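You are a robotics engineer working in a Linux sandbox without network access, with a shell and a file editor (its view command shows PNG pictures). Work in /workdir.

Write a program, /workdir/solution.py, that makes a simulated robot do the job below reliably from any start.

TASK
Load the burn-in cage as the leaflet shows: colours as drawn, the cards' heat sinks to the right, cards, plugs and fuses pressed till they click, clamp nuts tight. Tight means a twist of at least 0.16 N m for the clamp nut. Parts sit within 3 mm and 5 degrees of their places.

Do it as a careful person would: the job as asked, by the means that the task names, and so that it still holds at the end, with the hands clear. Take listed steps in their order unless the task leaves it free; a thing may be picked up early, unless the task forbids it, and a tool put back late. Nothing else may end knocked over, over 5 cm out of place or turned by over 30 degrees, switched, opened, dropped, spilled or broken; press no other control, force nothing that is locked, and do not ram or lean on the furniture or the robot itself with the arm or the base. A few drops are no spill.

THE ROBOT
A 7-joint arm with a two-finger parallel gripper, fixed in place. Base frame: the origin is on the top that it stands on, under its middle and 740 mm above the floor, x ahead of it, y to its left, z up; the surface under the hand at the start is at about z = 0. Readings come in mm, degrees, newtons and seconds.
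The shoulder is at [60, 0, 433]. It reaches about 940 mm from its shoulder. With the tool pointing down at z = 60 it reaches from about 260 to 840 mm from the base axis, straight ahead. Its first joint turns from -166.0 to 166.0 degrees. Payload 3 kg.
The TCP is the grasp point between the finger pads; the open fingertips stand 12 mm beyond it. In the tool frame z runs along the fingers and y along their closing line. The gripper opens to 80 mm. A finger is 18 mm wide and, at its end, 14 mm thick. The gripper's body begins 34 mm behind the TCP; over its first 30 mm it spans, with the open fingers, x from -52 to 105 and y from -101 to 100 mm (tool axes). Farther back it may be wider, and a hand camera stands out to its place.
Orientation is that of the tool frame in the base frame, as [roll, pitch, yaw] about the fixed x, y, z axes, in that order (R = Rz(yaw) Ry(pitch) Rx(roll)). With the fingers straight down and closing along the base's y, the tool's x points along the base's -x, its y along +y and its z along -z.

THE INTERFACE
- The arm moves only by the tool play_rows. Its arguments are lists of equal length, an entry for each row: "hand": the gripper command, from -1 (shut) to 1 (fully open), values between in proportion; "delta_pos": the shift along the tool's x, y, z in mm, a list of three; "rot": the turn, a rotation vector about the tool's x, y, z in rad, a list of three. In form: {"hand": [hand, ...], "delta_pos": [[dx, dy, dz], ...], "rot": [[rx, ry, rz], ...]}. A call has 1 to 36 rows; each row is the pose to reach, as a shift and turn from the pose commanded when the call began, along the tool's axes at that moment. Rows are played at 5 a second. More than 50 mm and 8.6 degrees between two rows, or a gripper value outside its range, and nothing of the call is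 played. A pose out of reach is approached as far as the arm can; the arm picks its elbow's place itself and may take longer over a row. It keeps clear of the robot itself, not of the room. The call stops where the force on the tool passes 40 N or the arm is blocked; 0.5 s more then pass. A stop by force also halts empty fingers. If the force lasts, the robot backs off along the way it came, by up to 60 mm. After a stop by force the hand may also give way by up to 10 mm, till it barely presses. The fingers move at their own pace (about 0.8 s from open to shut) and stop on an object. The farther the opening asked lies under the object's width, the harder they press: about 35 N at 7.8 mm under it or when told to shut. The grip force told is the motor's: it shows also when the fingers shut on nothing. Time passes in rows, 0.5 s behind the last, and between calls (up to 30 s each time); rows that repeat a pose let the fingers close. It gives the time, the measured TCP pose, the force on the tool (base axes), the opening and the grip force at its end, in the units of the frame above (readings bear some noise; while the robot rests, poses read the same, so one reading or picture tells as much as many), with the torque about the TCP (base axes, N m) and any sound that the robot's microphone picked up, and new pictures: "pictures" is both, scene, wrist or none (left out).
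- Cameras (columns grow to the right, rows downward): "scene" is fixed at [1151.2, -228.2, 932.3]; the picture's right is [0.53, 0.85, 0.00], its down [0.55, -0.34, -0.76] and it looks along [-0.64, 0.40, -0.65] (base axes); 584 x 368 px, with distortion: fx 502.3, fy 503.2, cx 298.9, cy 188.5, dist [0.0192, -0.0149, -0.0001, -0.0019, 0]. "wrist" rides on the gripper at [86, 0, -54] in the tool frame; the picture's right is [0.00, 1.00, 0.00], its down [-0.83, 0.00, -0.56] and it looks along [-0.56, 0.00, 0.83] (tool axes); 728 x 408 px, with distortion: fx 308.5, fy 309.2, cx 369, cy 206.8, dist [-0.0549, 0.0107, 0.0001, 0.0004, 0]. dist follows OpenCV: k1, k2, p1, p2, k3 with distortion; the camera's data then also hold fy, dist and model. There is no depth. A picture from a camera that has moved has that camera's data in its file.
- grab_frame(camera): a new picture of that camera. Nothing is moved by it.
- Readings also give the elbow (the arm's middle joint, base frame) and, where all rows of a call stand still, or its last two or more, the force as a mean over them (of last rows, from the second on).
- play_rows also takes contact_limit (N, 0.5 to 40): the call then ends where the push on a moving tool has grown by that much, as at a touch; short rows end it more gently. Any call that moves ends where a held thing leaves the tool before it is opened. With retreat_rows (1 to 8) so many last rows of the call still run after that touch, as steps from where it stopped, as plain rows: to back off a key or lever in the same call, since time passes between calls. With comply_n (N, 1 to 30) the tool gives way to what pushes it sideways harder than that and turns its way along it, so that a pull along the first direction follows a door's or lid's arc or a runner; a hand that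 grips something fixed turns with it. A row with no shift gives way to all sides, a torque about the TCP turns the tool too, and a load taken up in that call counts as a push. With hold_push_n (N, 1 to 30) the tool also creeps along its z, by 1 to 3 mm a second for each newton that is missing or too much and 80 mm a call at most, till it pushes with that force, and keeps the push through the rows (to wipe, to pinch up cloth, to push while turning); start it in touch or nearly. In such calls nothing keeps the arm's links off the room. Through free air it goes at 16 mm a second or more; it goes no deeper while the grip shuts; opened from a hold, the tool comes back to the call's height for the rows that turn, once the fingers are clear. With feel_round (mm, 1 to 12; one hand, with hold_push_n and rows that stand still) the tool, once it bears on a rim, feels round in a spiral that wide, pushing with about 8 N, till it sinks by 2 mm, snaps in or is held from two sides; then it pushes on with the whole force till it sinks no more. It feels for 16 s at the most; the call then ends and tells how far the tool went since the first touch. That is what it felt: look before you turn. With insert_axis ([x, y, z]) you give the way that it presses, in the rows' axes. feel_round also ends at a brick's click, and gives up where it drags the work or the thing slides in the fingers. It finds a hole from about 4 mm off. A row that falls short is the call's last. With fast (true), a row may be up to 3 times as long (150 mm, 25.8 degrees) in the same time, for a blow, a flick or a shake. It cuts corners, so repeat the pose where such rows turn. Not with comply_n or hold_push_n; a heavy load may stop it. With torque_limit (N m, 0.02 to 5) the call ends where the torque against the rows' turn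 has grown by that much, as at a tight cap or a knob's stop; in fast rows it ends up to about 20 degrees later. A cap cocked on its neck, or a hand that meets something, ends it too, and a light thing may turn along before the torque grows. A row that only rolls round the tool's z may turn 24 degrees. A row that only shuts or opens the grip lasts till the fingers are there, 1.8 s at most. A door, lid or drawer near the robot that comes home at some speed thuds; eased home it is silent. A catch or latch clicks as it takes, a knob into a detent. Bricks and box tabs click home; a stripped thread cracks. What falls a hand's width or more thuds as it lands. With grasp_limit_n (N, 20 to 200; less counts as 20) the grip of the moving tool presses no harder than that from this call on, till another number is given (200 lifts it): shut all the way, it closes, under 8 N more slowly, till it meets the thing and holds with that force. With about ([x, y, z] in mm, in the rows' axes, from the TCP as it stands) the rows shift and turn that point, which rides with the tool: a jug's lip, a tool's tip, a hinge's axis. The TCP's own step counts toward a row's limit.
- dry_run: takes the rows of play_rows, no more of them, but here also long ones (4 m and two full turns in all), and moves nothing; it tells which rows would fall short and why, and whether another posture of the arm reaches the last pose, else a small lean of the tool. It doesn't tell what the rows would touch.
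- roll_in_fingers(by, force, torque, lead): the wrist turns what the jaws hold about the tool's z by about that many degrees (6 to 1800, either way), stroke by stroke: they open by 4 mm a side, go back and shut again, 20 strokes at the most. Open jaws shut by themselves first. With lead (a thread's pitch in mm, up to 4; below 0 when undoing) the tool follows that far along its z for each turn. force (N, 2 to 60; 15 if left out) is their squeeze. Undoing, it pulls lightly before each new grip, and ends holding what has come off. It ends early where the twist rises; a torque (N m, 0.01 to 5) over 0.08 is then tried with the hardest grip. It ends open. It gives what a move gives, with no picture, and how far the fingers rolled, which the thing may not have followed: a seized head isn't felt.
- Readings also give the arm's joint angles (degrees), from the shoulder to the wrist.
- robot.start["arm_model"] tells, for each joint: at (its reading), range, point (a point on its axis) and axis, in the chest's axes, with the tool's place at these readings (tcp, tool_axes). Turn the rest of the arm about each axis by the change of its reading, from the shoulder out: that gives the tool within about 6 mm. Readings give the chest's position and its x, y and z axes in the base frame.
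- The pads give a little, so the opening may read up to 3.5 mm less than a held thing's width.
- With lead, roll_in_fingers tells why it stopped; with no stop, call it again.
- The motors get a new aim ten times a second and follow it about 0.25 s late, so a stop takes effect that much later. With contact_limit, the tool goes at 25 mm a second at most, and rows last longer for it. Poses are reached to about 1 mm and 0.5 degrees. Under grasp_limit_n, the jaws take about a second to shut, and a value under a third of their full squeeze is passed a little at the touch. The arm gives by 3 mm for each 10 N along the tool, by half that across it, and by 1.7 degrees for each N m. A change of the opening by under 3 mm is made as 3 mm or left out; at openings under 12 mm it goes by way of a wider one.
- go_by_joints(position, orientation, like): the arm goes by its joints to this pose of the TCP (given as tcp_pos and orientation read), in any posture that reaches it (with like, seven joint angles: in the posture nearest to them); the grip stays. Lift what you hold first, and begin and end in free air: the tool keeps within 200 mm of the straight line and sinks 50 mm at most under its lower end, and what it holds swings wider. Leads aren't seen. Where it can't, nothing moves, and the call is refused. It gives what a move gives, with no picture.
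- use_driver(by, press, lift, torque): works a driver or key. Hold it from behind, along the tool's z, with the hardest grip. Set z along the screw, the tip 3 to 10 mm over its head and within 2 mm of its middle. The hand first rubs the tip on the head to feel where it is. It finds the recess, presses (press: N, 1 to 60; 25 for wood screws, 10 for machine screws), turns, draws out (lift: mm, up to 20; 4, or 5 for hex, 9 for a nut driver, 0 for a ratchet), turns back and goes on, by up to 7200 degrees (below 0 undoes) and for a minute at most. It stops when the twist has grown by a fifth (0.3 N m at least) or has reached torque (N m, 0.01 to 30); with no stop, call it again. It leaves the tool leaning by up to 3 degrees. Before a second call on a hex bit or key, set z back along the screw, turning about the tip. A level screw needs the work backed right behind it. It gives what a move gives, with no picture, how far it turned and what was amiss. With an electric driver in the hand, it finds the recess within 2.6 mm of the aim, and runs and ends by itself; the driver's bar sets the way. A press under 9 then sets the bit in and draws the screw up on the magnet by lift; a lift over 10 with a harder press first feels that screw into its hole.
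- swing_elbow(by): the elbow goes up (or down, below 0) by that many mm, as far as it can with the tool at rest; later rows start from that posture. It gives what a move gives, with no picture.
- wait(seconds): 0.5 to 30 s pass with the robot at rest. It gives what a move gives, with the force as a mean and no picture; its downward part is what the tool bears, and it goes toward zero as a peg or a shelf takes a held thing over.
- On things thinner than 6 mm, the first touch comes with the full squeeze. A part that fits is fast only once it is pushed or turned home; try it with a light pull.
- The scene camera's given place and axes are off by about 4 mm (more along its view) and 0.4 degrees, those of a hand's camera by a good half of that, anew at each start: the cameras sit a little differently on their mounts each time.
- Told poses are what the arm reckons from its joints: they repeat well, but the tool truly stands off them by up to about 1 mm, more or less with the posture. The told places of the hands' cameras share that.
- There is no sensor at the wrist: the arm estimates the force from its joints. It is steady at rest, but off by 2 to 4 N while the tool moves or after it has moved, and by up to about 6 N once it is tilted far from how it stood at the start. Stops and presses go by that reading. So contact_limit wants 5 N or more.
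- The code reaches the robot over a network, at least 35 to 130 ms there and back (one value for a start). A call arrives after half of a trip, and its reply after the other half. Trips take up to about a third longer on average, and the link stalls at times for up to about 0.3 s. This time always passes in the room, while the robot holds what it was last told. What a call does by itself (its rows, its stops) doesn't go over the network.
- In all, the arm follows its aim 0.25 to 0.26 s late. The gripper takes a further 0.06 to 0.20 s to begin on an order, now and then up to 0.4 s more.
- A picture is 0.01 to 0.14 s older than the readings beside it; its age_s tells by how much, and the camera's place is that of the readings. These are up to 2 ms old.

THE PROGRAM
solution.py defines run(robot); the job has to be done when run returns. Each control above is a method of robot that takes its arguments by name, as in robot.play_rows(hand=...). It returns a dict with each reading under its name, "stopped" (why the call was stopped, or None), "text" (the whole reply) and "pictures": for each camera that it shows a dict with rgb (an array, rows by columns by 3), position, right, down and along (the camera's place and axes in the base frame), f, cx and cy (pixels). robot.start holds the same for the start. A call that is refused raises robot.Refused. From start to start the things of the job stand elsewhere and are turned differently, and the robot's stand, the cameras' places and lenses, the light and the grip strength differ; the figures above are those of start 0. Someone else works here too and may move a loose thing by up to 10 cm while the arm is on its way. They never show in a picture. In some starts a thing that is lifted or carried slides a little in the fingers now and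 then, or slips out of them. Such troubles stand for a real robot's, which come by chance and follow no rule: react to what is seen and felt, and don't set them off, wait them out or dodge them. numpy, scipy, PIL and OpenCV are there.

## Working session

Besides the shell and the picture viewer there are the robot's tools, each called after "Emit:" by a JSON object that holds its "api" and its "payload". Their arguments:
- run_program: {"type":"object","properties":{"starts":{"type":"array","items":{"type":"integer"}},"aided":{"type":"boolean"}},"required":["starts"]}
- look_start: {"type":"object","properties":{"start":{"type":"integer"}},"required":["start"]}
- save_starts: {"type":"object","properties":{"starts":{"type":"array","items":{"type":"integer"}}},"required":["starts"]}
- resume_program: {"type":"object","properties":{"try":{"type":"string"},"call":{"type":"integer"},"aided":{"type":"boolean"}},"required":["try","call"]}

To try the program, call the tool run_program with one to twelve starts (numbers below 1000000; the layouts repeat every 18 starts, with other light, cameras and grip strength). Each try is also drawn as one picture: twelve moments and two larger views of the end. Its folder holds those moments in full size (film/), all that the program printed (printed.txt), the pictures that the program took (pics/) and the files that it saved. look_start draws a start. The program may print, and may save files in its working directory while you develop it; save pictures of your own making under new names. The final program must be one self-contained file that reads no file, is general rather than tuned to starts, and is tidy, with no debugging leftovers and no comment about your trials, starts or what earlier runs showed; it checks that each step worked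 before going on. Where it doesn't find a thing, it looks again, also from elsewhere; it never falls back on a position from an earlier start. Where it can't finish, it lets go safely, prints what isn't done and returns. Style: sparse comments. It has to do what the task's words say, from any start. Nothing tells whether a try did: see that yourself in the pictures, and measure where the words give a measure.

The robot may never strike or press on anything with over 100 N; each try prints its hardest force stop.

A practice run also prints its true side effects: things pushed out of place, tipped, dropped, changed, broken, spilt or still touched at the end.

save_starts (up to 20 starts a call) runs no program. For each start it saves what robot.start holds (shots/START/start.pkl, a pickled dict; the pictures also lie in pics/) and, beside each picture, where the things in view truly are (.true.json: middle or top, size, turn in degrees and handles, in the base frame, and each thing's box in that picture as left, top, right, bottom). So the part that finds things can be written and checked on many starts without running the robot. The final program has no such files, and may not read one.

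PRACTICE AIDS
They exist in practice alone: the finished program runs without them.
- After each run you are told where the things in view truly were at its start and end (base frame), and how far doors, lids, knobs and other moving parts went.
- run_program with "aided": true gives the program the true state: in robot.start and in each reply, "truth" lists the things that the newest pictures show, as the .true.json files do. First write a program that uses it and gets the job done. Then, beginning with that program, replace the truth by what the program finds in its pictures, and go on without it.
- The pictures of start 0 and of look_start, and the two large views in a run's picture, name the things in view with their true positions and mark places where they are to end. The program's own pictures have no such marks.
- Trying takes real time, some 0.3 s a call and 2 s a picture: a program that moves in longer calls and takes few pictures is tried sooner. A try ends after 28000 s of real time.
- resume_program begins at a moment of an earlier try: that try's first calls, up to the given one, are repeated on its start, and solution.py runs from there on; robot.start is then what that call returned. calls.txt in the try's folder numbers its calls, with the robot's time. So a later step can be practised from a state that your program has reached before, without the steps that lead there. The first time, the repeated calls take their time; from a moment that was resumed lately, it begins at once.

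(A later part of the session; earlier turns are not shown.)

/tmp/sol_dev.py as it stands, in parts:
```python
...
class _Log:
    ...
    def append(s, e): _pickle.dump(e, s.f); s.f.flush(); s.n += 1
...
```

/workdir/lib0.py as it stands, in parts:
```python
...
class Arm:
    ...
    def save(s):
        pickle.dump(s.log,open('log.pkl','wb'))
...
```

Emit:
{"api": "run_program", "payload": {"starts": [267,268,269,270,271,272,273,274,275]}}

```text
start 267: the program ran to its end; ended at 1202 s after 503 calls; force stops 0; side effects: none; picture: runs/030_start267/film.png
truly, at the start (base frame, mm): card guide middle [703.0, 217.0, 33.0], turned -180.0 degrees; card guide middle [703.0, 161.0, 33.0], turned 0.0 degrees; hold-down bar middle [185.0, 243.0, 20.0], turned -180.0 degrees; red driver card middle [690.0, 295.0, 50.0], turned -180.0 degrees; red load plug middle [220.0, 385.0, 23.0], turned -180.0 degrees; blue driver card middle [798.0, 295.0, 50.0], turned -180.0 degrees; blue load plug middle [169.0, 279.0, 16.0], turned -109.0 degrees; yellow driver card middle [654.0, 295.0, 50.0], turned -180.0 degrees; yellow load plug middle [283.0, 413.0, 16.0], turned 71.0 degrees; yellow driver card middle [762.0, 295.0, 50.0], turned -180.0 degrees; yellow load plug middle [220.0, 323.0, 23.0], turned -180.0 degrees; red driver card middle [618.0, 295.0, 50.0], turned -180.0 degrees; red load plug middle [270.0, 323.0, 23.0], turned -180.0 degrees; blue driver card middle [726.0, 295.0, 50.0], turned -180.0 degrees; blue load plug middle [170.0, 443.0, 8.0], turned -106.0 degrees; cartridge fuse middle [95.0, 407.0, 13.0], turned -65.0 degrees
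truly, at the end (base frame, mm): card guide middle [445.0, 234.0, 57.0], turned 0.0 degrees; card guide middle [445.0, 319.0, 57.0], turned -180.0 degrees; hold-down bar middle [445.0, 277.0, 119.0], turned -180.0 degrees; red driver card middle [524.0, 277.0, 74.0], turned -180.0 degrees; red load plug middle [525.0, 353.0, 50.0], turned 180.0 degrees; blue driver card middle [364.0, 277.0, 74.0], turned -180.0 degrees; blue load plug middle [493.0, 353.0, 50.0], turned 180.0 degrees; yellow driver card middle [428.0, 275.0, 75.0], turned 180.0 degrees; yellow load plug middle [429.0, 353.0, 50.0], turned -180.0 degrees; yellow driver card middle [460.0, 277.0, 74.0], turned 180.0 degrees; yellow load plug middle [461.0, 353.0, 50.0], turned -180.0 degrees; red driver card middle [396.0, 276.0, 74.0], turned -180.0 degrees; red load plug middle [397.0, 353.0, 50.0], turned -180.0 degrees; blue driver card middle [492.0, 277.0, 74.0], turned -180.0 degrees; blue load plug middle [365.0, 353.0, 50.0], turned 0.0 degrees; cartridge fuse middle [400.0, 388.0, 41.0], turned 0.0 degrees
The cage is loaded.

start 268: the program ran to its end; ended at 1229 s after 481 calls; force stops 0; side effects: none; picture: runs/030_start268/film.png
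truly, at the start (base frame, mm): card guide middle [753.0, 267.0, 33.0], turned -180.0 degrees; card guide middle [753.0, 211.0, 33.0], turned 0.0 degrees; hold-down bar middle [235.0, 293.0, 20.0], turned -180.0 degrees; red driver card middle [740.0, 345.0, 50.0], turned -180.0 degrees; red load plug middle [268.0, 468.0, 16.0], turned 80.0 degrees; blue driver card middle [848.0, 345.0, 50.0], turned -180.0 degrees; blue load plug middle [240.0, 341.0, 16.0], turned 12.0 degrees; yellow driver card middle [704.0, 345.0, 50.0], turned -180.0 degrees; yellow load plug middle [320.0, 435.0, 23.0], turned -180.0 degrees; yellow driver card middle [812.0, 345.0, 50.0], turned -180.0 degrees; yellow load plug middle [270.0, 373.0, 23.0], turned -180.0 degrees; red driver card middle [668.0, 345.0, 50.0], turned -180.0 degrees; red load plug middle [320.0, 373.0, 23.0], turned -180.0 degrees; blue driver card middle [776.0, 345.0, 50.0], turned -180.0 degrees; blue load plug middle [220.0, 435.0, 23.0], turned -180.0 degrees; cartridge fuse middle [107.0, 429.0, 13.0], turned 156.0 degrees
truly, at the end (base frame, mm): card guide middle [495.0, 284.0, 57.0], turned 0.0 degrees; card guide middle [495.0, 369.0, 57.0], turned 180.0 degrees; hold-down bar middle [495.0, 327.0, 119.0], turned 180.0 degrees; red driver card middle [574.0, 327.0, 74.0], turned 180.0 degrees; red load plug middle [447.0, 403.0, 50.0], turned 0.0 degrees; blue driver card middle [414.0, 327.0, 74.0], turned 180.0 degrees; blue load plug middle [415.0, 403.0, 50.0], turned 180.0 degrees; yellow driver card middle [510.0, 327.0, 74.0], turned 180.0 degrees; yellow load plug middle [511.0, 403.0, 50.0], turned 180.0 degrees; yellow driver card middle [478.0, 327.0, 74.0], turned 180.0 degrees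; yellow load plug middle [479.0, 403.0, 50.0], turned 180.0 degrees; red driver card middle [446.0, 326.0, 74.0], turned -180.0 degrees; red load plug middle [575.0, 403.0, 50.0], turned 180.0 degrees; blue driver card middle [542.0, 327.0, 74.0], turned 180.0 degrees; blue load plug middle [543.0, 403.0, 50.0], turned 180.0 degrees; cartridge fuse middle [541.0, 438.0, 41.0], turned 180.0 degrees
The cage is loaded.

start 269: the program ran to its end; ended at 1199 s after 494 calls; force stops 0; side effects: none; picture: runs/030_start269/film.png
truly, at the start (base frame, mm): card guide middle [97.0, 383.0, 33.0], turned 0.0 degrees; card guide middle [97.0, 439.0, 33.0], turned 180.0 degrees; hold-down bar middle [615.0, 357.0, 20.0], turned 0.0 degrees; red driver card middle [110.0, 305.0, 50.0], turned 0.0 degrees; red load plug middle [580.0, 215.0, 23.0], turned 0.0 degrees; blue driver card middle [2.0, 305.0, 50.0], turned 0.0 degrees; blue load plug middle [630.0, 277.0, 23.0], turned 0.0 degrees; yellow driver card middle [146.0, 305.0, 50.0], turned 0.0 degrees; yellow load plug middle [555.0, 169.0, 13.0], turned -90.0 degrees; yellow driver card middle [38.0, 305.0, 50.0], turned 0.0 degrees; yellow load plug middle [580.0, 277.0, 23.0], turned 0.0 degrees; red driver card middle [182.0, 305.0, 50.0], turned 0.0 degrees; red load plug middle [526.0, 319.0, 16.0], turned 45.0 degrees; blue driver card middle [74.0, 305.0, 50.0], turned 0.0 degrees; blue load plug middle [630.0, 215.0, 23.0], turned 0.0 degrees; cartridge fuse middle [647.0, 166.0, 5.0], turned -174.0 degrees
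truly, at the end (base frame, mm): card guide middle [355.0, 366.0, 57.0], turned -180.0 degrees; card guide middle [355.0, 281.0, 57.0], turned 0.0 degrees; hold-down bar middle [355.0, 323.0, 119.0], turned 0.0 degrees; red driver card middle [405.0, 324.0, 74.0], turned 0.0 degrees; red load plug middle [275.0, 246.0, 50.0], turned 0.0 degrees; blue driver card middle [308.0, 323.0, 74.0], turned 0.0 degrees; blue load plug middle [307.0, 246.0, 50.0], turned 0.0 degrees; yellow driver card middle [373.0, 324.0, 74.0], turned 0.0 degrees; yellow load plug middle [371.0, 246.0, 50.0], turned -179.0 degrees; yellow driver card middle [340.0, 324.0, 74.0], turned 0.0 degrees; yellow load plug middle [339.0, 246.0, 50.0], turned 0.0 degrees; red driver card middle [276.0, 324.0, 74.0], turned 0.0 degrees; red load plug middle [403.0, 246.0, 50.0], turned -180.0 degrees; blue driver card middle [437.0, 324.0, 74.0], turned 0.0 degrees; blue load plug middle [435.0, 246.0, 50.0], turned 0.0 degrees; cartridge fuse middle [401.0, 211.0, 41.0], turned -180.0 degrees
The cage is loaded.

start 270: the program ran to its end; ended at 1395 s after 567 calls; force stops 0; side effects: none; picture: runs/030_start270/film.png
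truly, at the start (base frame, mm): card guide middle [-3.0, 383.0, 33.0], turned 0.0 degrees; card guide middle [-3.0, 439.0, 33.0], turned 180.0 degrees; hold-down bar middle [515.0, 357.0, 20.0], turned 0.0 degrees; red driver card middle [10.0, 305.0, 50.0], turned 0.0 degrees; red load plug middle [480.0, 215.0, 23.0], turned 0.0 degrees; blue driver card middle [-98.0, 305.0, 50.0], turned 0.0 degrees; blue load plug middle [530.0, 277.0, 23.0], turned 0.0 degrees; yellow driver card middle [46.0, 305.0, 50.0], turned 0.0 degrees; yellow load plug middle [436.0, 236.0, 16.0], turned 0.0 degrees; yellow driver card middle [-62.0, 305.0, 50.0], turned 0.0 degrees; yellow load plug middle [480.0, 277.0, 23.0], turned 0.0 degrees; red driver card middle [82.0, 305.0, 50.0], turned 0.0 degrees; red load plug middle [416.0, 282.0, 16.0], turned 19.0 degrees; blue driver card middle [-26.0, 305.0, 50.0], turned 0.0 degrees; blue load plug middle [495.0, 158.0, 8.0], turned -44.0 degrees; cartridge fuse middle [617.0, 158.0, 5.0], turned 50.0 degrees
truly, at the end (base frame, mm): card guide middle [254.0, 365.0, 57.0], turned -180.0 degrees; card guide middle [255.0, 280.0, 57.0], turned 0.0 degrees; hold-down bar middle [253.0, 322.0, 119.0], turned -180.0 degrees; red driver card middle [175.0, 323.0, 74.0], turned 0.0 degrees; red load plug middle [175.0, 245.0, 50.0], turned -180.0 degrees; blue driver card middle [336.0, 324.0, 74.0], turned 0.0 degrees; blue load plug middle [207.0, 245.0, 50.0], turned -180.0 degrees; yellow driver card middle [240.0, 323.0, 74.0], turned 0.0 degrees; yellow load plug middle [271.0, 246.0, 50.0], turned 0.0 degrees; yellow driver card middle [272.0, 324.0, 74.0], turned 0.0 degrees; yellow load plug middle [239.0, 245.0, 50.0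], turned 0.0 degrees; red driver card middle [304.0, 324.0, 74.0], turned 0.0 degrees; red load plug middle [303.0, 246.0, 50.0], turned 0.0 degrees; blue driver card middle [207.0, 323.0, 74.0], turned 0.0 degrees; blue load plug middle [335.0, 246.0, 50.0], turned 1.0 degrees; cartridge fuse middle [301.0, 211.0, 41.0], turned 0.0 degrees
The cage is loaded.

start 271: the program ran to its end; ended at 1259 s after 547 calls; force stops 0; side effects: none; picture: runs/030_start271/film.png
truly, at the start (base frame, mm): card guide middle [97.0, 383.0, 33.0], turned 0.0 degrees; card guide middle [97.0, 439.0, 33.0], turned 180.0 degrees; hold-down bar middle [615.0, 357.0, 20.0], turned 0.0 degrees; red driver card middle [110.0, 305.0, 50.0], turned 0.0 degrees; red load plug middle [585.0, 191.0, 16.0], turned -130.0 degrees; blue driver card middle [2.0, 305.0, 50.0], turned 0.0 degrees; blue load plug middle [643.0, 270.0, 16.0], turned -142.0 degrees; yellow driver card middle [146.0, 305.0, 50.0], turned 0.0 degrees; yellow load plug middle [542.0, 195.0, 16.0], turned 116.0 degrees; yellow driver card middle [38.0, 305.0, 50.0], turned 0.0 degrees; yellow load plug middle [594.0, 319.0, 16.0], turned -91.0 degrees; red driver card middle [182.0, 305.0, 50.0], turned 0.0 degrees; red load plug middle [530.0, 277.0, 23.0], turned 0.0 degrees; blue driver card middle [74.0, 305.0, 50.0], turned 0.0 degrees; blue load plug middle [630.0, 215.0, 23.0], turned 0.0 degrees; cartridge fuse middle [728.0, 186.0, 13.0], turned 132.0 degrees
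truly, at the end (base frame, mm): card guide middle [355.0, 366.0, 57.0], turned 180.0 degrees; card guide middle [355.0, 282.0, 57.0], turned 0.0 degrees; hold-down bar middle [355.0, 324.0, 119.0], turned 180.0 degrees; red driver card middle [405.0, 324.0, 74.0], turned 0.0 degrees; red load plug middle [403.0, 246.0, 50.0], turned -180.0 degrees; blue driver card middle [308.0, 324.0, 74.0], turned 0.0 degrees; blue load plug middle [435.0, 246.0, 50.0], turned 0.0 degrees; yellow driver card middle [372.0, 324.0, 74.0], turned 0.0 degrees; yellow load plug middle [371.0, 246.0, 50.0], turned 180.0 degrees; yellow driver card middle [340.0, 325.0, 74.0], turned 0.0 degrees; yellow load plug middle [339.0, 246.0, 50.0], turned 180.0 degrees; red driver card middle [276.0, 325.0, 74.0], turned 0.0 degrees; red load plug middle [275.0, 247.0, 50.0], turned 0.0 degrees; blue driver card middle [436.0, 324.0, 74.0], turned 0.0 degrees; blue load plug middle [307.0, 247.0, 50.0], turned 0.0 degrees; cartridge fuse middle [400.0, 211.0, 41.0], turned 0.0 degrees
The cage is loaded.

start 272: the program ran to its end; ended at 1284 s after 535 calls; force stops 0; side effects: none; picture: runs/030_start272/film.png
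truly, at the start (base frame, mm): card guide middle [753.0, 267.0, 33.0], turned -180.0 degrees; card guide middle [753.0, 211.0, 33.0], turned 0.0 degrees; hold-down bar middle [235.0, 293.0, 20.0], turned -180.0 degrees; red driver card middle [740.0, 345.0, 50.0], turned -180.0 degrees; red load plug middle [270.0, 435.0, 23.0], turned -180.0 degrees; blue driver card middle [848.0, 345.0, 50.0], turned -180.0 degrees; blue load plug middle [219.0, 327.0, 16.0], turned 160.0 degrees; yellow driver card middle [704.0, 345.0, 50.0], turned -180.0 degrees; yellow load plug middle [306.0, 486.0, 13.0], turned 90.0 degrees; yellow driver card middle [812.0, 345.0, 50.0], turned -180.0 degrees; yellow load plug middle [251.0, 350.0, 16.0], turned 169.0 degrees; red driver card middle [668.0, 345.0, 50.0], turned -180.0 degrees; red load plug middle [316.0, 330.0, 16.0], turned 116.0 degrees; blue driver card middle [776.0, 345.0, 50.0], turned -180.0 degrees; blue load plug middle [226.0, 456.0, 16.0], turned 52.0 degrees; cartridge fuse middle [85.0, 449.0, 5.0], turned 87.0 degrees
truly, at the end (base frame, mm): card guide middle [496.0, 284.0, 57.0], turned 0.0 degrees; card guide middle [495.0, 368.0, 57.0], turned -180.0 degrees; hold-down bar middle [495.0, 326.0, 119.0], turned -180.0 degrees; red driver card middle [574.0, 327.0, 74.0], turned -180.0 degrees; red load plug middle [575.0, 403.0, 50.0], turned -180.0 degrees; blue driver card middle [414.0, 326.0, 74.0], turned -180.0 degrees; blue load plug middle [415.0, 403.0, 50.0], turned -180.0 degrees; yellow driver card middle [510.0, 326.0, 74.0], turned -180.0 degrees; yellow load plug middle [511.0, 403.0, 50.0], turned 0.0 degrees; yellow driver card middle [478.0, 327.0, 74.0], turned 180.0 degrees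; yellow load plug middle [479.0, 403.0, 50.0], turned -180.0 degrees; red driver card middle [446.0, 327.0, 74.0], turned 180.0 degrees; red load plug middle [447.0, 403.0, 50.0], turned -180.0 degrees; blue driver card middle [543.0, 327.0, 74.0], turned -180.0 degrees; blue load plug middle [543.0, 403.0, 50.0], turned -180.0 degrees; cartridge fuse middle [540.0, 438.0, 41.0], turned -180.0 degrees
The cage is loaded.

start 273: the program ran to its end; ended at 1293 s after 545 calls; force stops 0; side effects: none; picture: runs/030_start273/film.png
truly, at the start (base frame, mm): card guide middle [97.0, 383.0, 33.0], turned 0.0 degrees; card guide middle [97.0, 439.0, 33.0], turned 180.0 degrees; hold-down bar middle [615.0, 357.0, 20.0], turned 0.0 degrees; red driver card middle [110.0, 305.0, 50.0], turned 0.0 degrees; red load plug middle [580.0, 215.0, 23.0], turned 0.0 degrees; blue driver card middle [2.0, 305.0, 50.0], turned 0.0 degrees; blue load plug middle [676.0, 311.0, 16.0], turned 91.0 degrees; yellow driver card middle [146.0, 305.0, 50.0], turned 0.0 degrees; yellow load plug middle [523.0, 163.0, 8.0], turned -6.0 degrees; yellow driver card middle [38.0, 305.0, 50.0], turned 0.0 degrees; yellow load plug middle [570.0, 275.0, 16.0], turned 69.0 degrees; red driver card middle [182.0, 305.0, 50.0], turned 0.0 degrees; red load plug middle [523.0, 292.0, 16.0], turned -120.0 degrees; blue driver card middle [74.0, 305.0, 50.0], turned 0.0 degrees; blue load plug middle [621.0, 207.0, 16.0], turned -177.0 degrees; cartridge fuse middle [741.0, 200.0, 13.0], turned -54.0 degrees
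truly, at the end (base frame, mm): card guide middle [355.0, 366.0, 57.0], turned 180.0 degrees; card guide middle [355.0, 281.0, 57.0], turned 0.0 degrees; hold-down bar middle [356.0, 322.0, 119.0], turned 180.0 degrees; red driver card middle [405.0, 324.0, 74.0], turned 1.0 degrees; red load plug middle [275.0, 246.0, 50.0], turned 0.0 degrees; blue driver card middle [308.0, 323.0, 74.0], turned 0.0 degrees; blue load plug middle [435.0, 246.0, 50.0], turned 0.0 degrees; yellow driver card middle [372.0, 324.0, 74.0], turned 0.0 degrees; yellow load plug middle [371.0, 246.0, 50.0], turned 0.0 degrees; yellow driver card middle [341.0, 324.0, 74.0], turned 0.0 degrees; yellow load plug middle [339.0, 246.0, 50.0], turned 0.0 degrees; red driver card middle [277.0, 324.0, 74.0], turned 0.0 degrees; red load plug middle [403.0, 246.0, 50.0], turned 180.0 degrees; blue driver card middle [437.0, 324.0, 74.0], turned 0.0 degrees; blue load plug middle [307.0, 246.0, 50.0], turned 0.0 degrees; cartridge fuse middle [310.0, 211.0, 41.0], turned 0.0 degrees
The cage is loaded.

start 274: the program ran to its end; ended at 1307 s after 574 calls; force stops 1, the hardest at 40 N; side effects: none; picture: runs/030_start274/film.png
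truly, at the start (base frame, mm): card guide middle [-3.0, 383.0, 33.0], turned 0.0 degrees; card guide middle [-3.0, 439.0, 33.0], turned 180.0 degrees; hold-down bar middle [515.0, 357.0, 20.0], turned 0.0 degrees; red driver card middle [10.0, 305.0, 50.0], turned 0.0 degrees; red load plug middle [488.0, 234.0, 16.0], turned 60.0 degrees; blue driver card middle [-98.0, 305.0, 50.0], turned 0.0 degrees; blue load plug middle [553.0, 312.0, 16.0], turned 49.0 degrees; yellow driver card middle [46.0, 305.0, 50.0], turned 0.0 degrees; yellow load plug middle [451.0, 157.0, 8.0], turned -119.0 degrees; yellow driver card middle [-62.0, 305.0, 50.0], turned 0.0 degrees; yellow load plug middle [480.0, 277.0, 23.0], turned 0.0 degrees; red driver card middle [82.0, 305.0, 50.0], turned 0.0 degrees; red load plug middle [430.0, 277.0, 23.0], turned 0.0 degrees; blue driver card middle [-26.0, 305.0, 50.0], turned 0.0 degrees; blue load plug middle [533.0, 198.0, 16.0], turned -179.0 degrees; cartridge fuse middle [570.0, 242.0, 13.0], turned -46.0 degrees
truly, at the end (base frame, mm): card guide middle [255.0, 366.0, 57.0], turned 180.0 degrees; card guide middle [255.0, 281.0, 57.0], turned 0.0 degrees; hold-down bar middle [256.0, 324.0, 119.0], turned 0.0 degrees; red driver card middle [176.0, 325.0, 74.0], turned 0.0 degrees; red load plug middle [303.0, 246.0, 50.0], turned 0.0 degrees; blue driver card middle [337.0, 324.0, 74.0], turned 0.0 degrees; blue load plug middle [335.0, 246.0, 50.0], turned 0.0 degrees; yellow driver card middle [240.0, 324.0, 74.0], turned 0.0 degrees; yellow load plug middle [271.0, 246.0, 50.0], turned 0.0 degrees; yellow driver card middle [273.0, 324.0, 74.0], turned 0.0 degrees; yellow load plug middle [239.0, 246.0, 50.0],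 turned 1.0 degrees; red driver card middle [305.0, 324.0, 74.0], turned 0.0 degrees; red load plug middle [175.0, 247.0, 50.0], turned 0.0 degrees; blue driver card middle [208.0, 325.0, 74.0], turned 0.0 degrees; blue load plug middle [207.0, 246.0, 50.0], turned 180.0 degrees; cartridge fuse middle [209.0, 211.0, 41.0], turned 0.0 degrees
The cage is loaded.

start 275: the program ran to its end; ended at 1378 s after 543 calls; force stops 0; side effects: none; picture: runs/030_start275/film.png
truly, at the start (base frame, mm): card guide middle [753.0, 267.0, 33.0], turned 180.0 degrees; card guide middle [753.0, 211.0, 33.0], turned 0.0 degrees; hold-down bar middle [235.0, 293.0, 20.0], turned -180.0 degrees; red driver card middle [740.0, 345.0, 50.0], turned 180.0 degrees; red load plug middle [280.0, 412.0, 16.0], turned 58.0 degrees; blue driver card middle [848.0, 345.0, 50.0], turned 180.0 degrees; blue load plug middle [220.0, 373.0, 23.0], turned -180.0 degrees; yellow driver card middle [704.0, 345.0, 50.0], turned 180.0 degrees; yellow load plug middle [333.0, 406.0, 16.0], turned 137.0 degrees; yellow driver card middle [812.0, 345.0, 50.0], turned 180.0 degrees; yellow load plug middle [258.0, 339.0, 16.0], turned 139.0 degrees; red driver card middle [668.0, 345.0, 50.0], turned 180.0 degrees; red load plug middle [307.0, 331.0, 16.0], turned 172.0 degrees; blue driver card middle [776.0, 345.0, 50.0], turned 180.0 degrees; blue load plug middle [235.0, 459.0, 16.0], turned 43.0 degrees; cartridge fuse middle [141.0, 542.0, 5.0], turned -172.0 degrees
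truly, at the end (base frame, mm): card guide middle [496.0, 284.0, 57.0], turned 0.0 degrees; card guide middle [496.0, 368.0, 57.0], turned 180.0 degrees; hold-down bar middle [494.0, 327.0, 119.0], turned 180.0 degrees; red driver card middle [574.0, 327.0, 74.0], turned -180.0 degrees; red load plug middle [575.0, 403.0, 50.0], turned 0.0 degrees; blue driver card middle [414.0, 327.0, 74.0], turned 180.0 degrees; blue load plug middle [543.0, 403.0, 50.0], turned 180.0 degrees; yellow driver card middle [511.0, 326.0, 74.0], turned 180.0 degrees; yellow load plug middle [511.0, 403.0, 50.0], turned 180.0 degrees; yellow driver card middle [478.0, 327.0, 74.0], turned 180.0 degrees; yellow load plug middle [479.0, 403.0, 50.0], turned 180.0 degrees; red driver card middle [446.0, 327.0, 74.0], turned -180.0 degrees; red load plug middle [447.0, 403.0, 50.0], turned 0.0 degrees; blue driver card middle [542.0, 326.0, 74.0], turned -180.0 degrees; blue load plug middle [415.0, 403.0, 50.0], turned 180.0 degrees; cartridge fuse middle [541.0, 438.0, 41.0], turned 180.0 degrees
The cage is loaded.
```

```bash
cd /workdir && ls runs/030_start267 && head -c 1500 runs/030_start267/calls.txt && for s in 267 268 269 270 271 272 273 274 275; do echo "== $s: $(cat runs/030_start$s/printed.txt | tr '\n' '|' | cut -c1-300)"; echo "  left the tool: $(grep -c 'left the tool' runs/030_start$s/calls.txt) thud: $(grep -c 'thud' runs/030_start$s/calls.txt) click/snap: $(grep -c 'click\|snap' runs/030_start$s/calls.txt) roll: $(grep -c 'roll_in' runs/030_start$s/calls.txt)"; done
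```

```text
calls.txt
film
film.png
pics
printed.txt
solution.py
1 0.1 s grab_frame
2 2.8 s go_by_joints
3 3.5 s play_rows
4 8.2 s go_by_joints
5 9.0 s play_rows
6 11.2 s go_by_joints
7 13.3 s go_by_joints
8 14.1 s play_rows
9 17.1 s go_by_joints
10 20.0 s go_by_joints
11 20.7 s play_rows
12 22.2 s go_by_joints
13 23.6 s go_by_joints
14 24.3 s play_rows
15 26.9 s go_by_joints
16 28.9 s go_by_joints
17 29.6 s play_rows
18 31.5 s go_by_joints
19 32.2 s play_rows
20 33.5 s go_by_joints
21 34.2 s play_rows
22 36.1 s go_by_joints
23 36.8 s play_rows
24 38.8 s go_by_joints
25 40.8 s go_by_joints
26 41.5 s play_rows
27 42.8 s go_by_joints
28 43.5 s play_rows
29 44.9 s go_by_joints
30 45.7 s play_rows
31 47.5 s go_by_joints
32 48.3 s play_rows
33 49.6 s go_by_joints
34 50.4 s play_rows
35 51.6 s go_by_joints
36 52.3 s play_rows
37 58.1 s go_by_joints
38 59.9 s go_by_joints
39 60.6 s play_rows
40 89.0 s go_by_joints
41 90.5 s go_by_joints
42 91.7 s play_rows
43 93.3 s play_rows
44 95.4 s play_rows
45 96.3 s play_rows
46 98.3 s play_rows
47 99.6 s go_by_joints
48 102.1 s go_by_joints
49 104.7 s go_by_joints
50 105.9 s go_by_joints
51 106.6 s play_rows
52 108.7 s play_rows
53 110.5 s play_rows
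54 114.2 s play_rows
55 115.2 s play_rows
56 116.7 s play_rows
57 118.1 s play_rows
58 119.2 s go_by_joints
59 120.6 s go_by_joints
60 121.9 s go_by_joints
61 123.0 s play_rows
62 124.5 s play_rows
63 126.6 s play_rows
64 127.7 s play_rows
65 129.7 s play_rows
66 131.2 s go_by_joints
67 134.2 s go_by_joints
68 137.2 s go_by_joints
69 138.2 s go_by_joints
70 138== 267: The cage is loaded.|
  left the tool: 0 thud: 0 click/snap: 0 roll: 6
== 268: The cage is loaded.|
  left the tool: 0 thud: 0 click/snap: 0 roll: 6
== 269: The cage is loaded.|
  left the tool: 0 thud: 0 click/snap: 0 roll: 6
== 270: The cage is loaded.|
  left the tool: 0 thud: 0 click/snap: 0 roll: 6
== 271: The cage is loaded.|
  left the tool: 0 thud: 0 click/snap: 0 roll: 6
== 272: The cage is loaded.|
  left the tool: 0 thud: 0 click/snap: 0 roll: 6
== 273: The cage is loaded.|
  left the tool: 0 thud: 0 click/snap: 0 roll: 5
== 274: The cage is loaded.|
  left the tool: 0 thud: 0 click/snap: 0 roll: 6
== 275: The cage is loaded.|
  left the tool: 0 thud: 0 click/snap: 0 roll: 6
```

View /workdir/runs/030_start267/film.png

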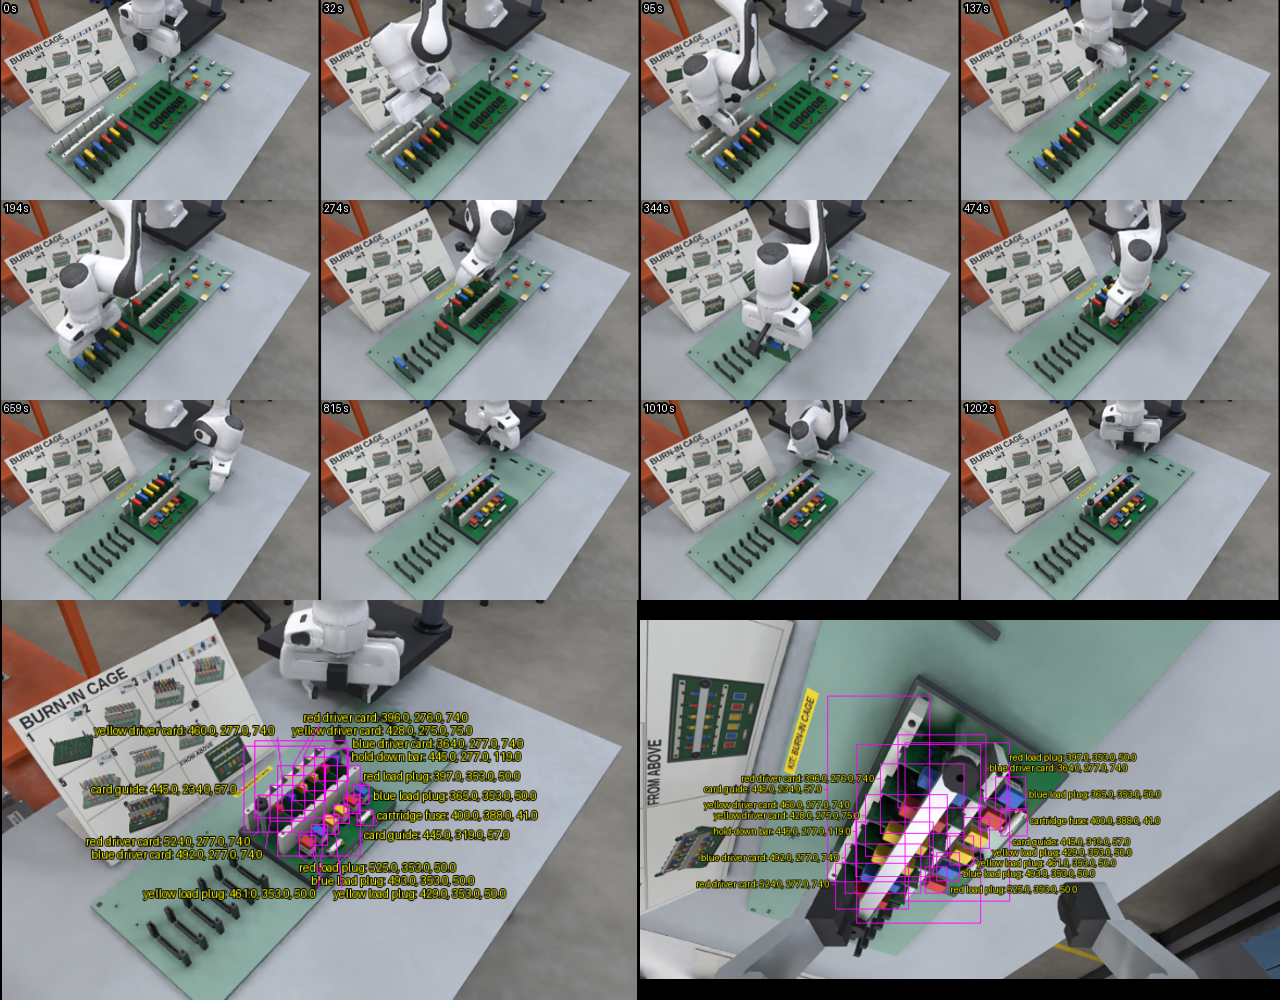

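```bash
cd /workdir && ls runs/030_start267/film | tail -5; ls runs/030_start267/pics | tail -4; grep -n "def " solution.py | sed -n 1,400p | grep -i "card\|press\|click\|nut\|seat" 
```

```text
07_474s.png
08_659s.png
09_815s.png
10_1010s.png
11_1202s.png
544_wrist.json
544_wrist.png
555_wrist.json
555_wrist.png
666:def card_kind(colour):
724:def nut_kind():
744:def seats(card_colours, plug_colours):
1516:def fit_fallen_card(kind, handle, views, known, fixtures):
1662:    def __init__(self, arm, part, seat, skewed=False):
1737:def choose_move(arm, parts, seat, skewed=False):
1750:def way_to_make_room(arm, parts, seats):
1825:    def seat(self):
1891:    def find_fallen_card(self, kind, views):
1919:    def sits(self, seat, heights, views):
2011:    def true_seat(self, views):
2087:    def press(self, part, seat):
```

Emit:
{"api": "run_program", "payload": {"starts": [276,277,278]}}

```text
start 276: the program ran to its end; ended at 1525 s after 691 calls; force stops 0; side effects: none; picture: runs/031_start276/film.png
truly, at the start (base frame, mm): card guide middle [97.0, 383.0, 33.0], turned 0.0 degrees; card guide middle [97.0, 439.0, 33.0], turned 180.0 degrees; hold-down bar middle [615.0, 357.0, 20.0], turned 0.0 degrees; red driver card middle [110.0, 305.0, 50.0], turned 0.0 degrees; red load plug middle [565.0, 249.0, 16.0], turned -53.0 degrees; blue driver card middle [2.0, 305.0, 50.0], turned 0.0 degrees; blue load plug middle [657.0, 315.0, 16.0], turned 91.0 degrees; yellow driver card middle [146.0, 305.0, 50.0], turned 0.0 degrees; yellow load plug middle [530.0, 215.0, 23.0], turned 0.0 degrees; yellow driver card middle [38.0, 305.0, 50.0], turned 0.0 degrees; yellow load plug middle [603.0, 312.0, 16.0], turned -84.0 degrees; red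 driver card middle [182.0, 305.0, 50.0], turned 0.0 degrees; red load plug middle [530.0, 277.0, 23.0], turned 0.0 degrees; blue driver card middle [74.0, 305.0, 50.0], turned 0.0 degrees; blue load plug middle [649.0, 211.0, 16.0], turned 136.0 degrees; cartridge fuse middle [707.0, 238.0, 13.0], turned 27.0 degrees
truly, at the end (base frame, mm): card guide middle [356.0, 366.0, 57.0], turned -180.0 degrees; card guide middle [356.0, 281.0, 57.0], turned 0.0 degrees; hold-down bar middle [356.0, 324.0, 119.0], turned -180.0 degrees; red driver card middle [405.0, 325.0, 74.0], turned 0.0 degrees; red load plug middle [403.0, 247.0, 50.0], turned -180.0 degrees; blue driver card middle [309.0, 325.0, 74.0], turned 0.0 degrees; blue load plug middle [307.0, 247.0, 50.0], turned 0.0 degrees; yellow driver card middle [373.0, 325.0, 74.0], turned 0.0 degrees; yellow load plug middle [339.0, 247.0, 50.0], turned 0.0 degrees; yellow driver card middle [341.0, 324.0, 74.0], turned 0.0 degrees; yellow load plug middle [371.0, 247.0, 50.0], turned 0.0 degrees; red driver card middle [277.0, 324.0, 74.0], turned 0.0 degrees; red load plug middle [275.0, 247.0, 50.0], turned 0.0 degrees; blue driver card middle [437.0, 324.0, 74.0], turned 0.0 degrees; blue load plug middle [435.0, 247.0, 50.0], turned 0.0 degrees; cartridge fuse middle [401.0, 212.0, 41.0], turned 0.0 degrees
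The cage is loaded.

start 277: the program ran to its end; ended at 1477 s after 642 calls; force stops 0; side effects: none; picture: runs/031_start277/film.png
truly, at the start (base frame, mm): card guide middle [-3.0, 383.0, 33.0], turned 0.0 degrees; card guide middle [-3.0, 439.0, 33.0], turned 180.0 degrees; hold-down bar middle [515.0, 357.0, 20.0], turned 0.0 degrees; red driver card middle [10.0, 305.0, 50.0], turned 0.0 degrees; red load plug middle [492.0, 223.0, 16.0], turned -51.0 degrees; blue driver card middle [-98.0, 305.0, 50.0], turned 0.0 degrees; blue load plug middle [534.0, 252.0, 16.0], turned -122.0 degrees; yellow driver card middle [46.0, 305.0, 50.0], turned 0.0 degrees; yellow load plug middle [450.0, 178.0, 16.0], turned -78.0 degrees; yellow driver card middle [-62.0, 305.0, 50.0], turned 0.0 degrees; yellow load plug middle [483.0, 286.0, 16.0], turned 139.0 degrees; red driver card middle [82.0, 305.0, 50.0], turned 0.0 degrees; red load plug middle [415.0, 283.0, 16.0], turned 35.0 degrees; blue driver card middle [-26.0, 305.0, 50.0], turned 0.0 degrees; blue load plug middle [565.0, 186.0, 16.0], turned -94.0 degrees; cartridge fuse middle [639.0, 178.0, 13.0], turned -168.0 degrees
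truly, at the end (base frame, mm): card guide middle [256.0, 366.0, 57.0], turned 180.0 degrees; card guide middle [255.0, 282.0, 57.0], turned 0.0 degrees; hold-down bar middle [256.0, 324.0, 119.0], turned 180.0 degrees; red driver card middle [177.0, 325.0, 74.0], turned 0.0 degrees; red load plug middle [303.0, 246.0, 50.0], turned 0.0 degrees; blue driver card middle [337.0, 324.0, 74.0], turned 0.0 degrees; blue load plug middle [207.0, 247.0, 50.0], turned 180.0 degrees; yellow driver card middle [241.0, 325.0, 74.0], turned 0.0 degrees; yellow load plug middle [239.0, 247.0, 50.0], turned 0.0 degrees; yellow driver card middle [273.0, 324.0, 74.0], turned 0.0 degrees; yellow load plug middle [271.0, 247.0, 50.0], turned 180.0 degrees; red driver card middle [305.0, 324.0, 74.0], turned 0.0 degrees; red load plug middle [175.0, 247.0, 50.0], turned 180.0 degrees; blue driver card middle [208.0, 325.0, 74.0], turned 0.0 degrees; blue load plug middle [335.0, 246.0, 50.0], turned 0.0 degrees; cartridge fuse middle [210.0, 212.0, 41.0], turned 180.0 degrees
The cage is loaded.

start 278: the program ran to its end; ended at 1328 s after 545 calls; force stops 0; side effects: none; picture: runs/031_start278/film.png
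truly, at the start (base frame, mm): card guide middle [753.0, 267.0, 33.0], turned 180.0 degrees; card guide middle [753.0, 211.0, 33.0], turned 0.0 degrees; hold-down bar middle [235.0, 293.0, 20.0], turned -180.0 degrees; red driver card middle [740.0, 345.0, 50.0], turned -180.0 degrees; red load plug middle [241.0, 483.0, 13.0], turned 90.0 degrees; blue driver card middle [848.0, 345.0, 50.0], turned -180.0 degrees; blue load plug middle [220.0, 373.0, 23.0], turned -180.0 degrees; yellow driver card middle [704.0, 345.0, 50.0], turned -180.0 degrees; yellow load plug middle [286.0, 418.0, 16.0], turned 15.0 degrees; yellow driver card middle [812.0, 345.0, 50.0], turned -180.0 degrees; yellow load plug middle [270.0, 373.0, 23.0], turned -180.0 degrees; red driver card middle [668.0, 345.0, 50.0], turned -180.0 degrees; red load plug middle [308.0, 360.0, 16.0], turned -179.0 degrees; blue driver card middle [776.0, 345.0, 50.0], turned -180.0 degrees; blue load plug middle [200.0, 416.0, 16.0], turned 127.0 degrees; cartridge fuse middle [150.0, 532.0, 5.0], turned -11.0 degrees
truly, at the end (base frame, mm): card guide middle [495.0, 283.0, 57.0], turned 0.0 degrees; card guide middle [495.0, 368.0, 57.0], turned 180.0 degrees; hold-down bar middle [494.0, 326.0, 119.0], turned 0.0 degrees; red driver card middle [574.0, 326.0, 74.0], turned 180.0 degrees; red load plug middle [575.0, 402.0, 50.0], turned 0.0 degrees; blue driver card middle [414.0, 326.0, 74.0], turned -180.0 degrees; blue load plug middle [543.0, 402.0, 50.0], turned 180.0 degrees; yellow driver card middle [510.0, 325.0, 74.0], turned -180.0 degrees; yellow load plug middle [479.0, 403.0, 50.0], turned 0.0 degrees; yellow driver card middle [478.0, 327.0, 74.0], turned 180.0 degrees; yellow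 load plug middle [511.0, 402.0, 50.0], turned 180.0 degrees; red driver card middle [445.0, 326.0, 74.0], turned -180.0 degrees; red load plug middle [447.0, 403.0, 50.0], turned 180.0 degrees; blue driver card middle [542.0, 325.0, 74.0], turned 180.0 degrees; blue load plug middle [415.0, 403.0, 50.0], turned 180.0 degrees; cartridge fuse middle [541.0, 437.0, 41.0], turned 180.0 degrees
The cage is loaded.
```

```bash
cd /workdir && python3 - <<'E'
import glob,json,numpy as np
from PIL import Image,ImageDraw
runs=sorted(glob.glob('runs/030_start*')+glob.glob('runs/031_start*'))
tiles=[]
for r in runs:
    f=sorted(glob.glob(r+'/film/*.png'))[-1]
    im=Image.open(f).convert('RGB'); print(r,f.split('/')[-1],im.size)
    tiles.append((r[-3:],im))
W,H=tiles[0][1].size
M=Image.new('RGB',(3*W,4*H))
for i,(n,im) in enumerate(tiles):
    ImageDraw.Draw(im).text((4,20),n,fill=(255,255,0)); M.paste(im,((i%3)*W,(i//3)*H))
M.save('/tmp/ends.png'); print(M.size)
E
sed -n 2080,2283p solution.py
```

```text
runs/030_start267 11_1202s.png (640, 400)
runs/030_start268 11_1229s.png (640, 400)
runs/030_start269 11_1199s.png (640, 400)
runs/030_start270 11_1395s.png (640, 400)
runs/030_start271 11_1259s.png (640, 400)
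runs/030_start272 11_1284s.png (640, 400)
runs/030_start273 11_1293s.png (640, 400)
runs/030_start274 11_1307s.png (640, 400)
runs/030_start275 11_1378s.png (640, 400)
runs/031_start276 11_1525s.png (640, 400)
runs/031_start277 11_1477s.png (640, 400)
runs/031_start278 11_1328s.png (640, 400)
(1920, 1600)
        part.home = arm.clicks > clicks and height() < 2 if kind.clicks else kind is not NUT
        if kind is NUT:
            arm.held, part.pose = None, up(1, self.seat)
            return self.tighten(part)
        self.let_go(put.opening, up(height(), self.seat) @ turned)
        self.rise(28)

    def press(self, part, seat):
        """Presses a part that has been set in with the shut fingers till it clicks."""
        arm, clicks, depth = self.arm, self.arm.clicks, np.inf
        top = (part.kind.boxes[:, 2, 3] + part.kind.boxes[:, 3, 2]).max()
        clear = max(part.kind.proud, (part.pose - seat)[2, 3]) + 10
        for spot in np.outer((0, -6, 6), X if part.kind is FUSE else Y):
            obstacles, options = arm.obstacles(without=part), []
            for yaw, lean in itertools.product(range(0, 360, 15), both_ways(8, 16)):
                grip = Grip(hand_down(spot + (top + 12 + abs(lean) / 8) * Z, yaw, lean), 0, abs(lean) / 3, True)
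                options.append(stance(arm, grip, seat, obstacles, gap(seat @ grip.pose, arm.aim)[1] / 20))
            way = cheapest(options)
            if not way:
                continue
            arm.grip(0)
            if np.any(np.array(gap(up(clear, way.tool), arm.aim)) > (50, 10)):
                arm.travel(up(clear + 25, way.tool), way.joints)
            arm.line(up(clear, way.tool), 10)
            for force in (10, 22, 32):
                arm.line(up(-15, way.tool), 1.5, 0, contact_limit=force)
                depth = arm.pose[2, 3] - way.tool[2, 3]
                if depth < (1.5 if arm.clicks > clicks else -3) or depth > part.kind.proud + 4 and force > 20:
                    break
            self.rise(35)
            if arm.clicks > clicks or not -3 < depth < part.kind.proud + 4:
                break
        if not (-5 < depth < 2.5 if arm.clicks > clicks else -3 < depth < 1):
            self.failed_depth = 0.0 if arm.clicks > clicks else depth
            raise Trouble(f"the {part.kind.label} did not click home")
        part.home = True

    def retighten(self, part):
        """Goes on with a nut that sits on its stud but is not tight yet."""
        arm = self.arm
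        way = taking(arm, NUT, NUT.grips[0], part.pose, arm.obstacles(without=part))
        if not way:
            raise Trouble("a nut on its stud is out of reach")
        arm.travel(up(50, way.tool), way.joints)
        arm.width = way.opening
        if not arm.line(way.tool, 5, contact_limit=7):
            raise Trouble("the fingers met something at a nut")
        self.tighten(part)
        if not part.home:
            raise Trouble("a nut did not come tight")

    def tighten(self, part):
        """Rolls down the nut that is between the fingers, lets go and rises."""
        arm = self.arm
        for _ in range(4):
            why = arm.call("roll_in_fingers", by=1800, force=20, torque=NUT_TORQUE, lead=NUT_PITCH)
            part.home = "torque asked for" in arm.reading["text"]
            if part.home or why and "no room" in why:
                break
        arm.aim = arm.pose
        arm.grip(35)
        arm.line(arm.aim @ turn(Z, -np.sign(arm.joints[6]) * 12))
        self.rise(35)

    # -- the steps

    def plan(self):
        """The next move for one of the like steps that are due, which becomes the first; fallen parts go first."""
        for hemmed_in, step in itertools.product((False, True), [step for step in self.todo if step[0].name == self.kind.name]):
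            kind, seat = step[0], self.cage @ step[1]
            parts = self.loose(kind)
            fallen = [p for p in parts if inside(p.pose[:3, 3], BOARD_EDGE) > -15 or kind.name == "card" and not p.upright]
            others = [p for p in parts if p not in fallen]
            for choice, skewed in [(others, True)] if hemmed_in else [(fallen, False), (fallen, True), (others, False)]:
                part, move = choose_move(self.arm, choice, seat, skewed)
                if move:
                    self.todo.sort(key=lambda other: other is not step)
                    return part, move
        return None, None

    def shove(self):
        """Pushes a part that is due but cannot be gripped to another place."""
        arm, kind = self.arm, self.kind
        stroke = cheapest(way_to_shove(arm, part) for part in self.loose(kind))
        if not stroke:
            raise Trouble(f"no {kind.label} was found within reach")
        arm.failures.append(stroke.take.tool)
        arm.grip(0)
        arm.travel(backed(60, stroke.take.tool), stroke.take.joints)
        if arm.line(stroke.take.tool, 5, contact_limit=6):
            arm.line(stroke.put.tool, 4, contact_limit=9)

    def advance(self):
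        """Makes one move toward a step's end and tells whether the step is done."""
        arm, part, self.lodged = self.arm, self.lodged, None
        if not part:
            part, move = self.plan()
            if not move:
                for part in self.loose(self.kind):
                    self.sight(part, self.views_of(part.pose[:3, 3], (90, 210, 330)))
                part, move = self.plan()
            if not move:
                part, move = way_to_make_room(arm, self.loose(self.kind), {kind: self.cage @ seat for kind, seat in self.todo})
            if not move:
                self.shove()
                raise Trouble(f"no {self.kind.label} lay where it could be gripped")
            if not self.pick(part, move.take):
                return False
            if move.rest is not None:
                self.set_down(move)
                if part.kind.name in ("card", "bar"):
                    self.take_stock()
                return False
            self.set_in(move.put)
        kind, seat = self.kind, self.seat
        if kind.clicks and not part.home:
            self.press(part, seat)
        if kind is NUT and not part.home:
            self.retighten(part)
        part.pose = seat
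        view = arm.look(up(arm.headroom(arm.aim, arm.joints, (45, 30, 15)), arm.aim))
        if self.sits(seat, [0], [view]) is None:
            views = self.views_of(seat[:3, 3])
            if self.sits(self.true_seat(views), [0], views) is None:
                raise Trouble(f"the {kind.label} does not sit right")
        part.pose, part.seated = self.seat, True
        return True

    def put_away(self):
        """Sets the held part down in a free place or, if it is kept in a holder, where it was taken."""
        arm, back = self.arm, [self.way_back] * bool(self.way_back)
        moves = Planner(arm, arm.held, None).ways_to_lay_down(Grip(arm.hold, arm.held_width, 0, False))
        moves = back + moves if arm.held.kind.name in ("card", "guide", "bar") else moves[:2] + back
        for move, leeway in zip(itertools.cycle(moves), (4, 8, 15, 25, 45)):
            with contextlib.suppress(Trouble):
                return self.set_down(move, leeway)
            if not arm.held or arm.slipped:
                break
        raise Trouble("a part could not be set down")

    def free_hand(self):
        """Rises with open fingers, after setting down what they still hold."""
        arm = self.arm
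        arm.aim = arm.pose
        if arm.slipped:
            self.let_go(arm.held_width + 8, arm.held.pose)
        least = arm.held.kind.clear + 20 if arm.held and arm.pose[2, 3] < 160 else 20
        self.rise(np.clip(190 - arm.aim[2, 3], least, 90), least)
        if arm.held:
            self.put_away()
            self.rise(40, 10)
        arm.grip(80)

    def recover(self):
        """Finds out anew where the parts are; the one at work may be in its place already, or jammed there."""
        self.free_hand()
        kind, views = self.kind, self.views_of(self.seat[:3, 3])
        pose = self.sits(self.true_seat(views), {0, kind.proud, *kind.releases}, views)
        depth, self.failed_depth = self.failed_depth, 0.0
        self.lodged = None if pose is None or depth < -3 else Part(kind, up((pose - self.seat)[2, 3], self.seat), views=views)
        self.take_stock()
        if self.lodged and 1 < depth < np.inf:
            self.lodged.pose, self.lodged = pose, None

    def do_step(self):
        self.mishaps, troubled = 0, False
        for _ in range(MOST_MOVES):
            try:
                if troubled:
                    self.recover()
                troubled = False
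                if self.advance():
                    return
            except Trouble:
                self.mishaps, troubled = self.mishaps + 1, True
                if self.mishaps > MOST_MISHAPS:
                    raise
        raise Trouble(f"the {self.kind.label} could not be brought to its place")

    def work(self):
        for attempts_left in (2, 1, 0):
            try:
                self.prepare()
                break
            except Trouble:
                if not attempts_left:
                    raise
                self.free_hand()
        while self.todo:
            self.do_step()
            del self.todo[0]


def run(robot):
    job = Job(robot)
    try:
        job.work()
        print("The cage is loaded.")
    except Trouble as trouble:
        undone = ", ".join(kind.label for kind, _ in job.todo) if job.todo else "all steps"
        print(f"Stopped because {trouble}. Not done: {undone}.")
    for _ in range(2):
        with contextlib.suppress(Trouble):
            return job.free_hand()
```

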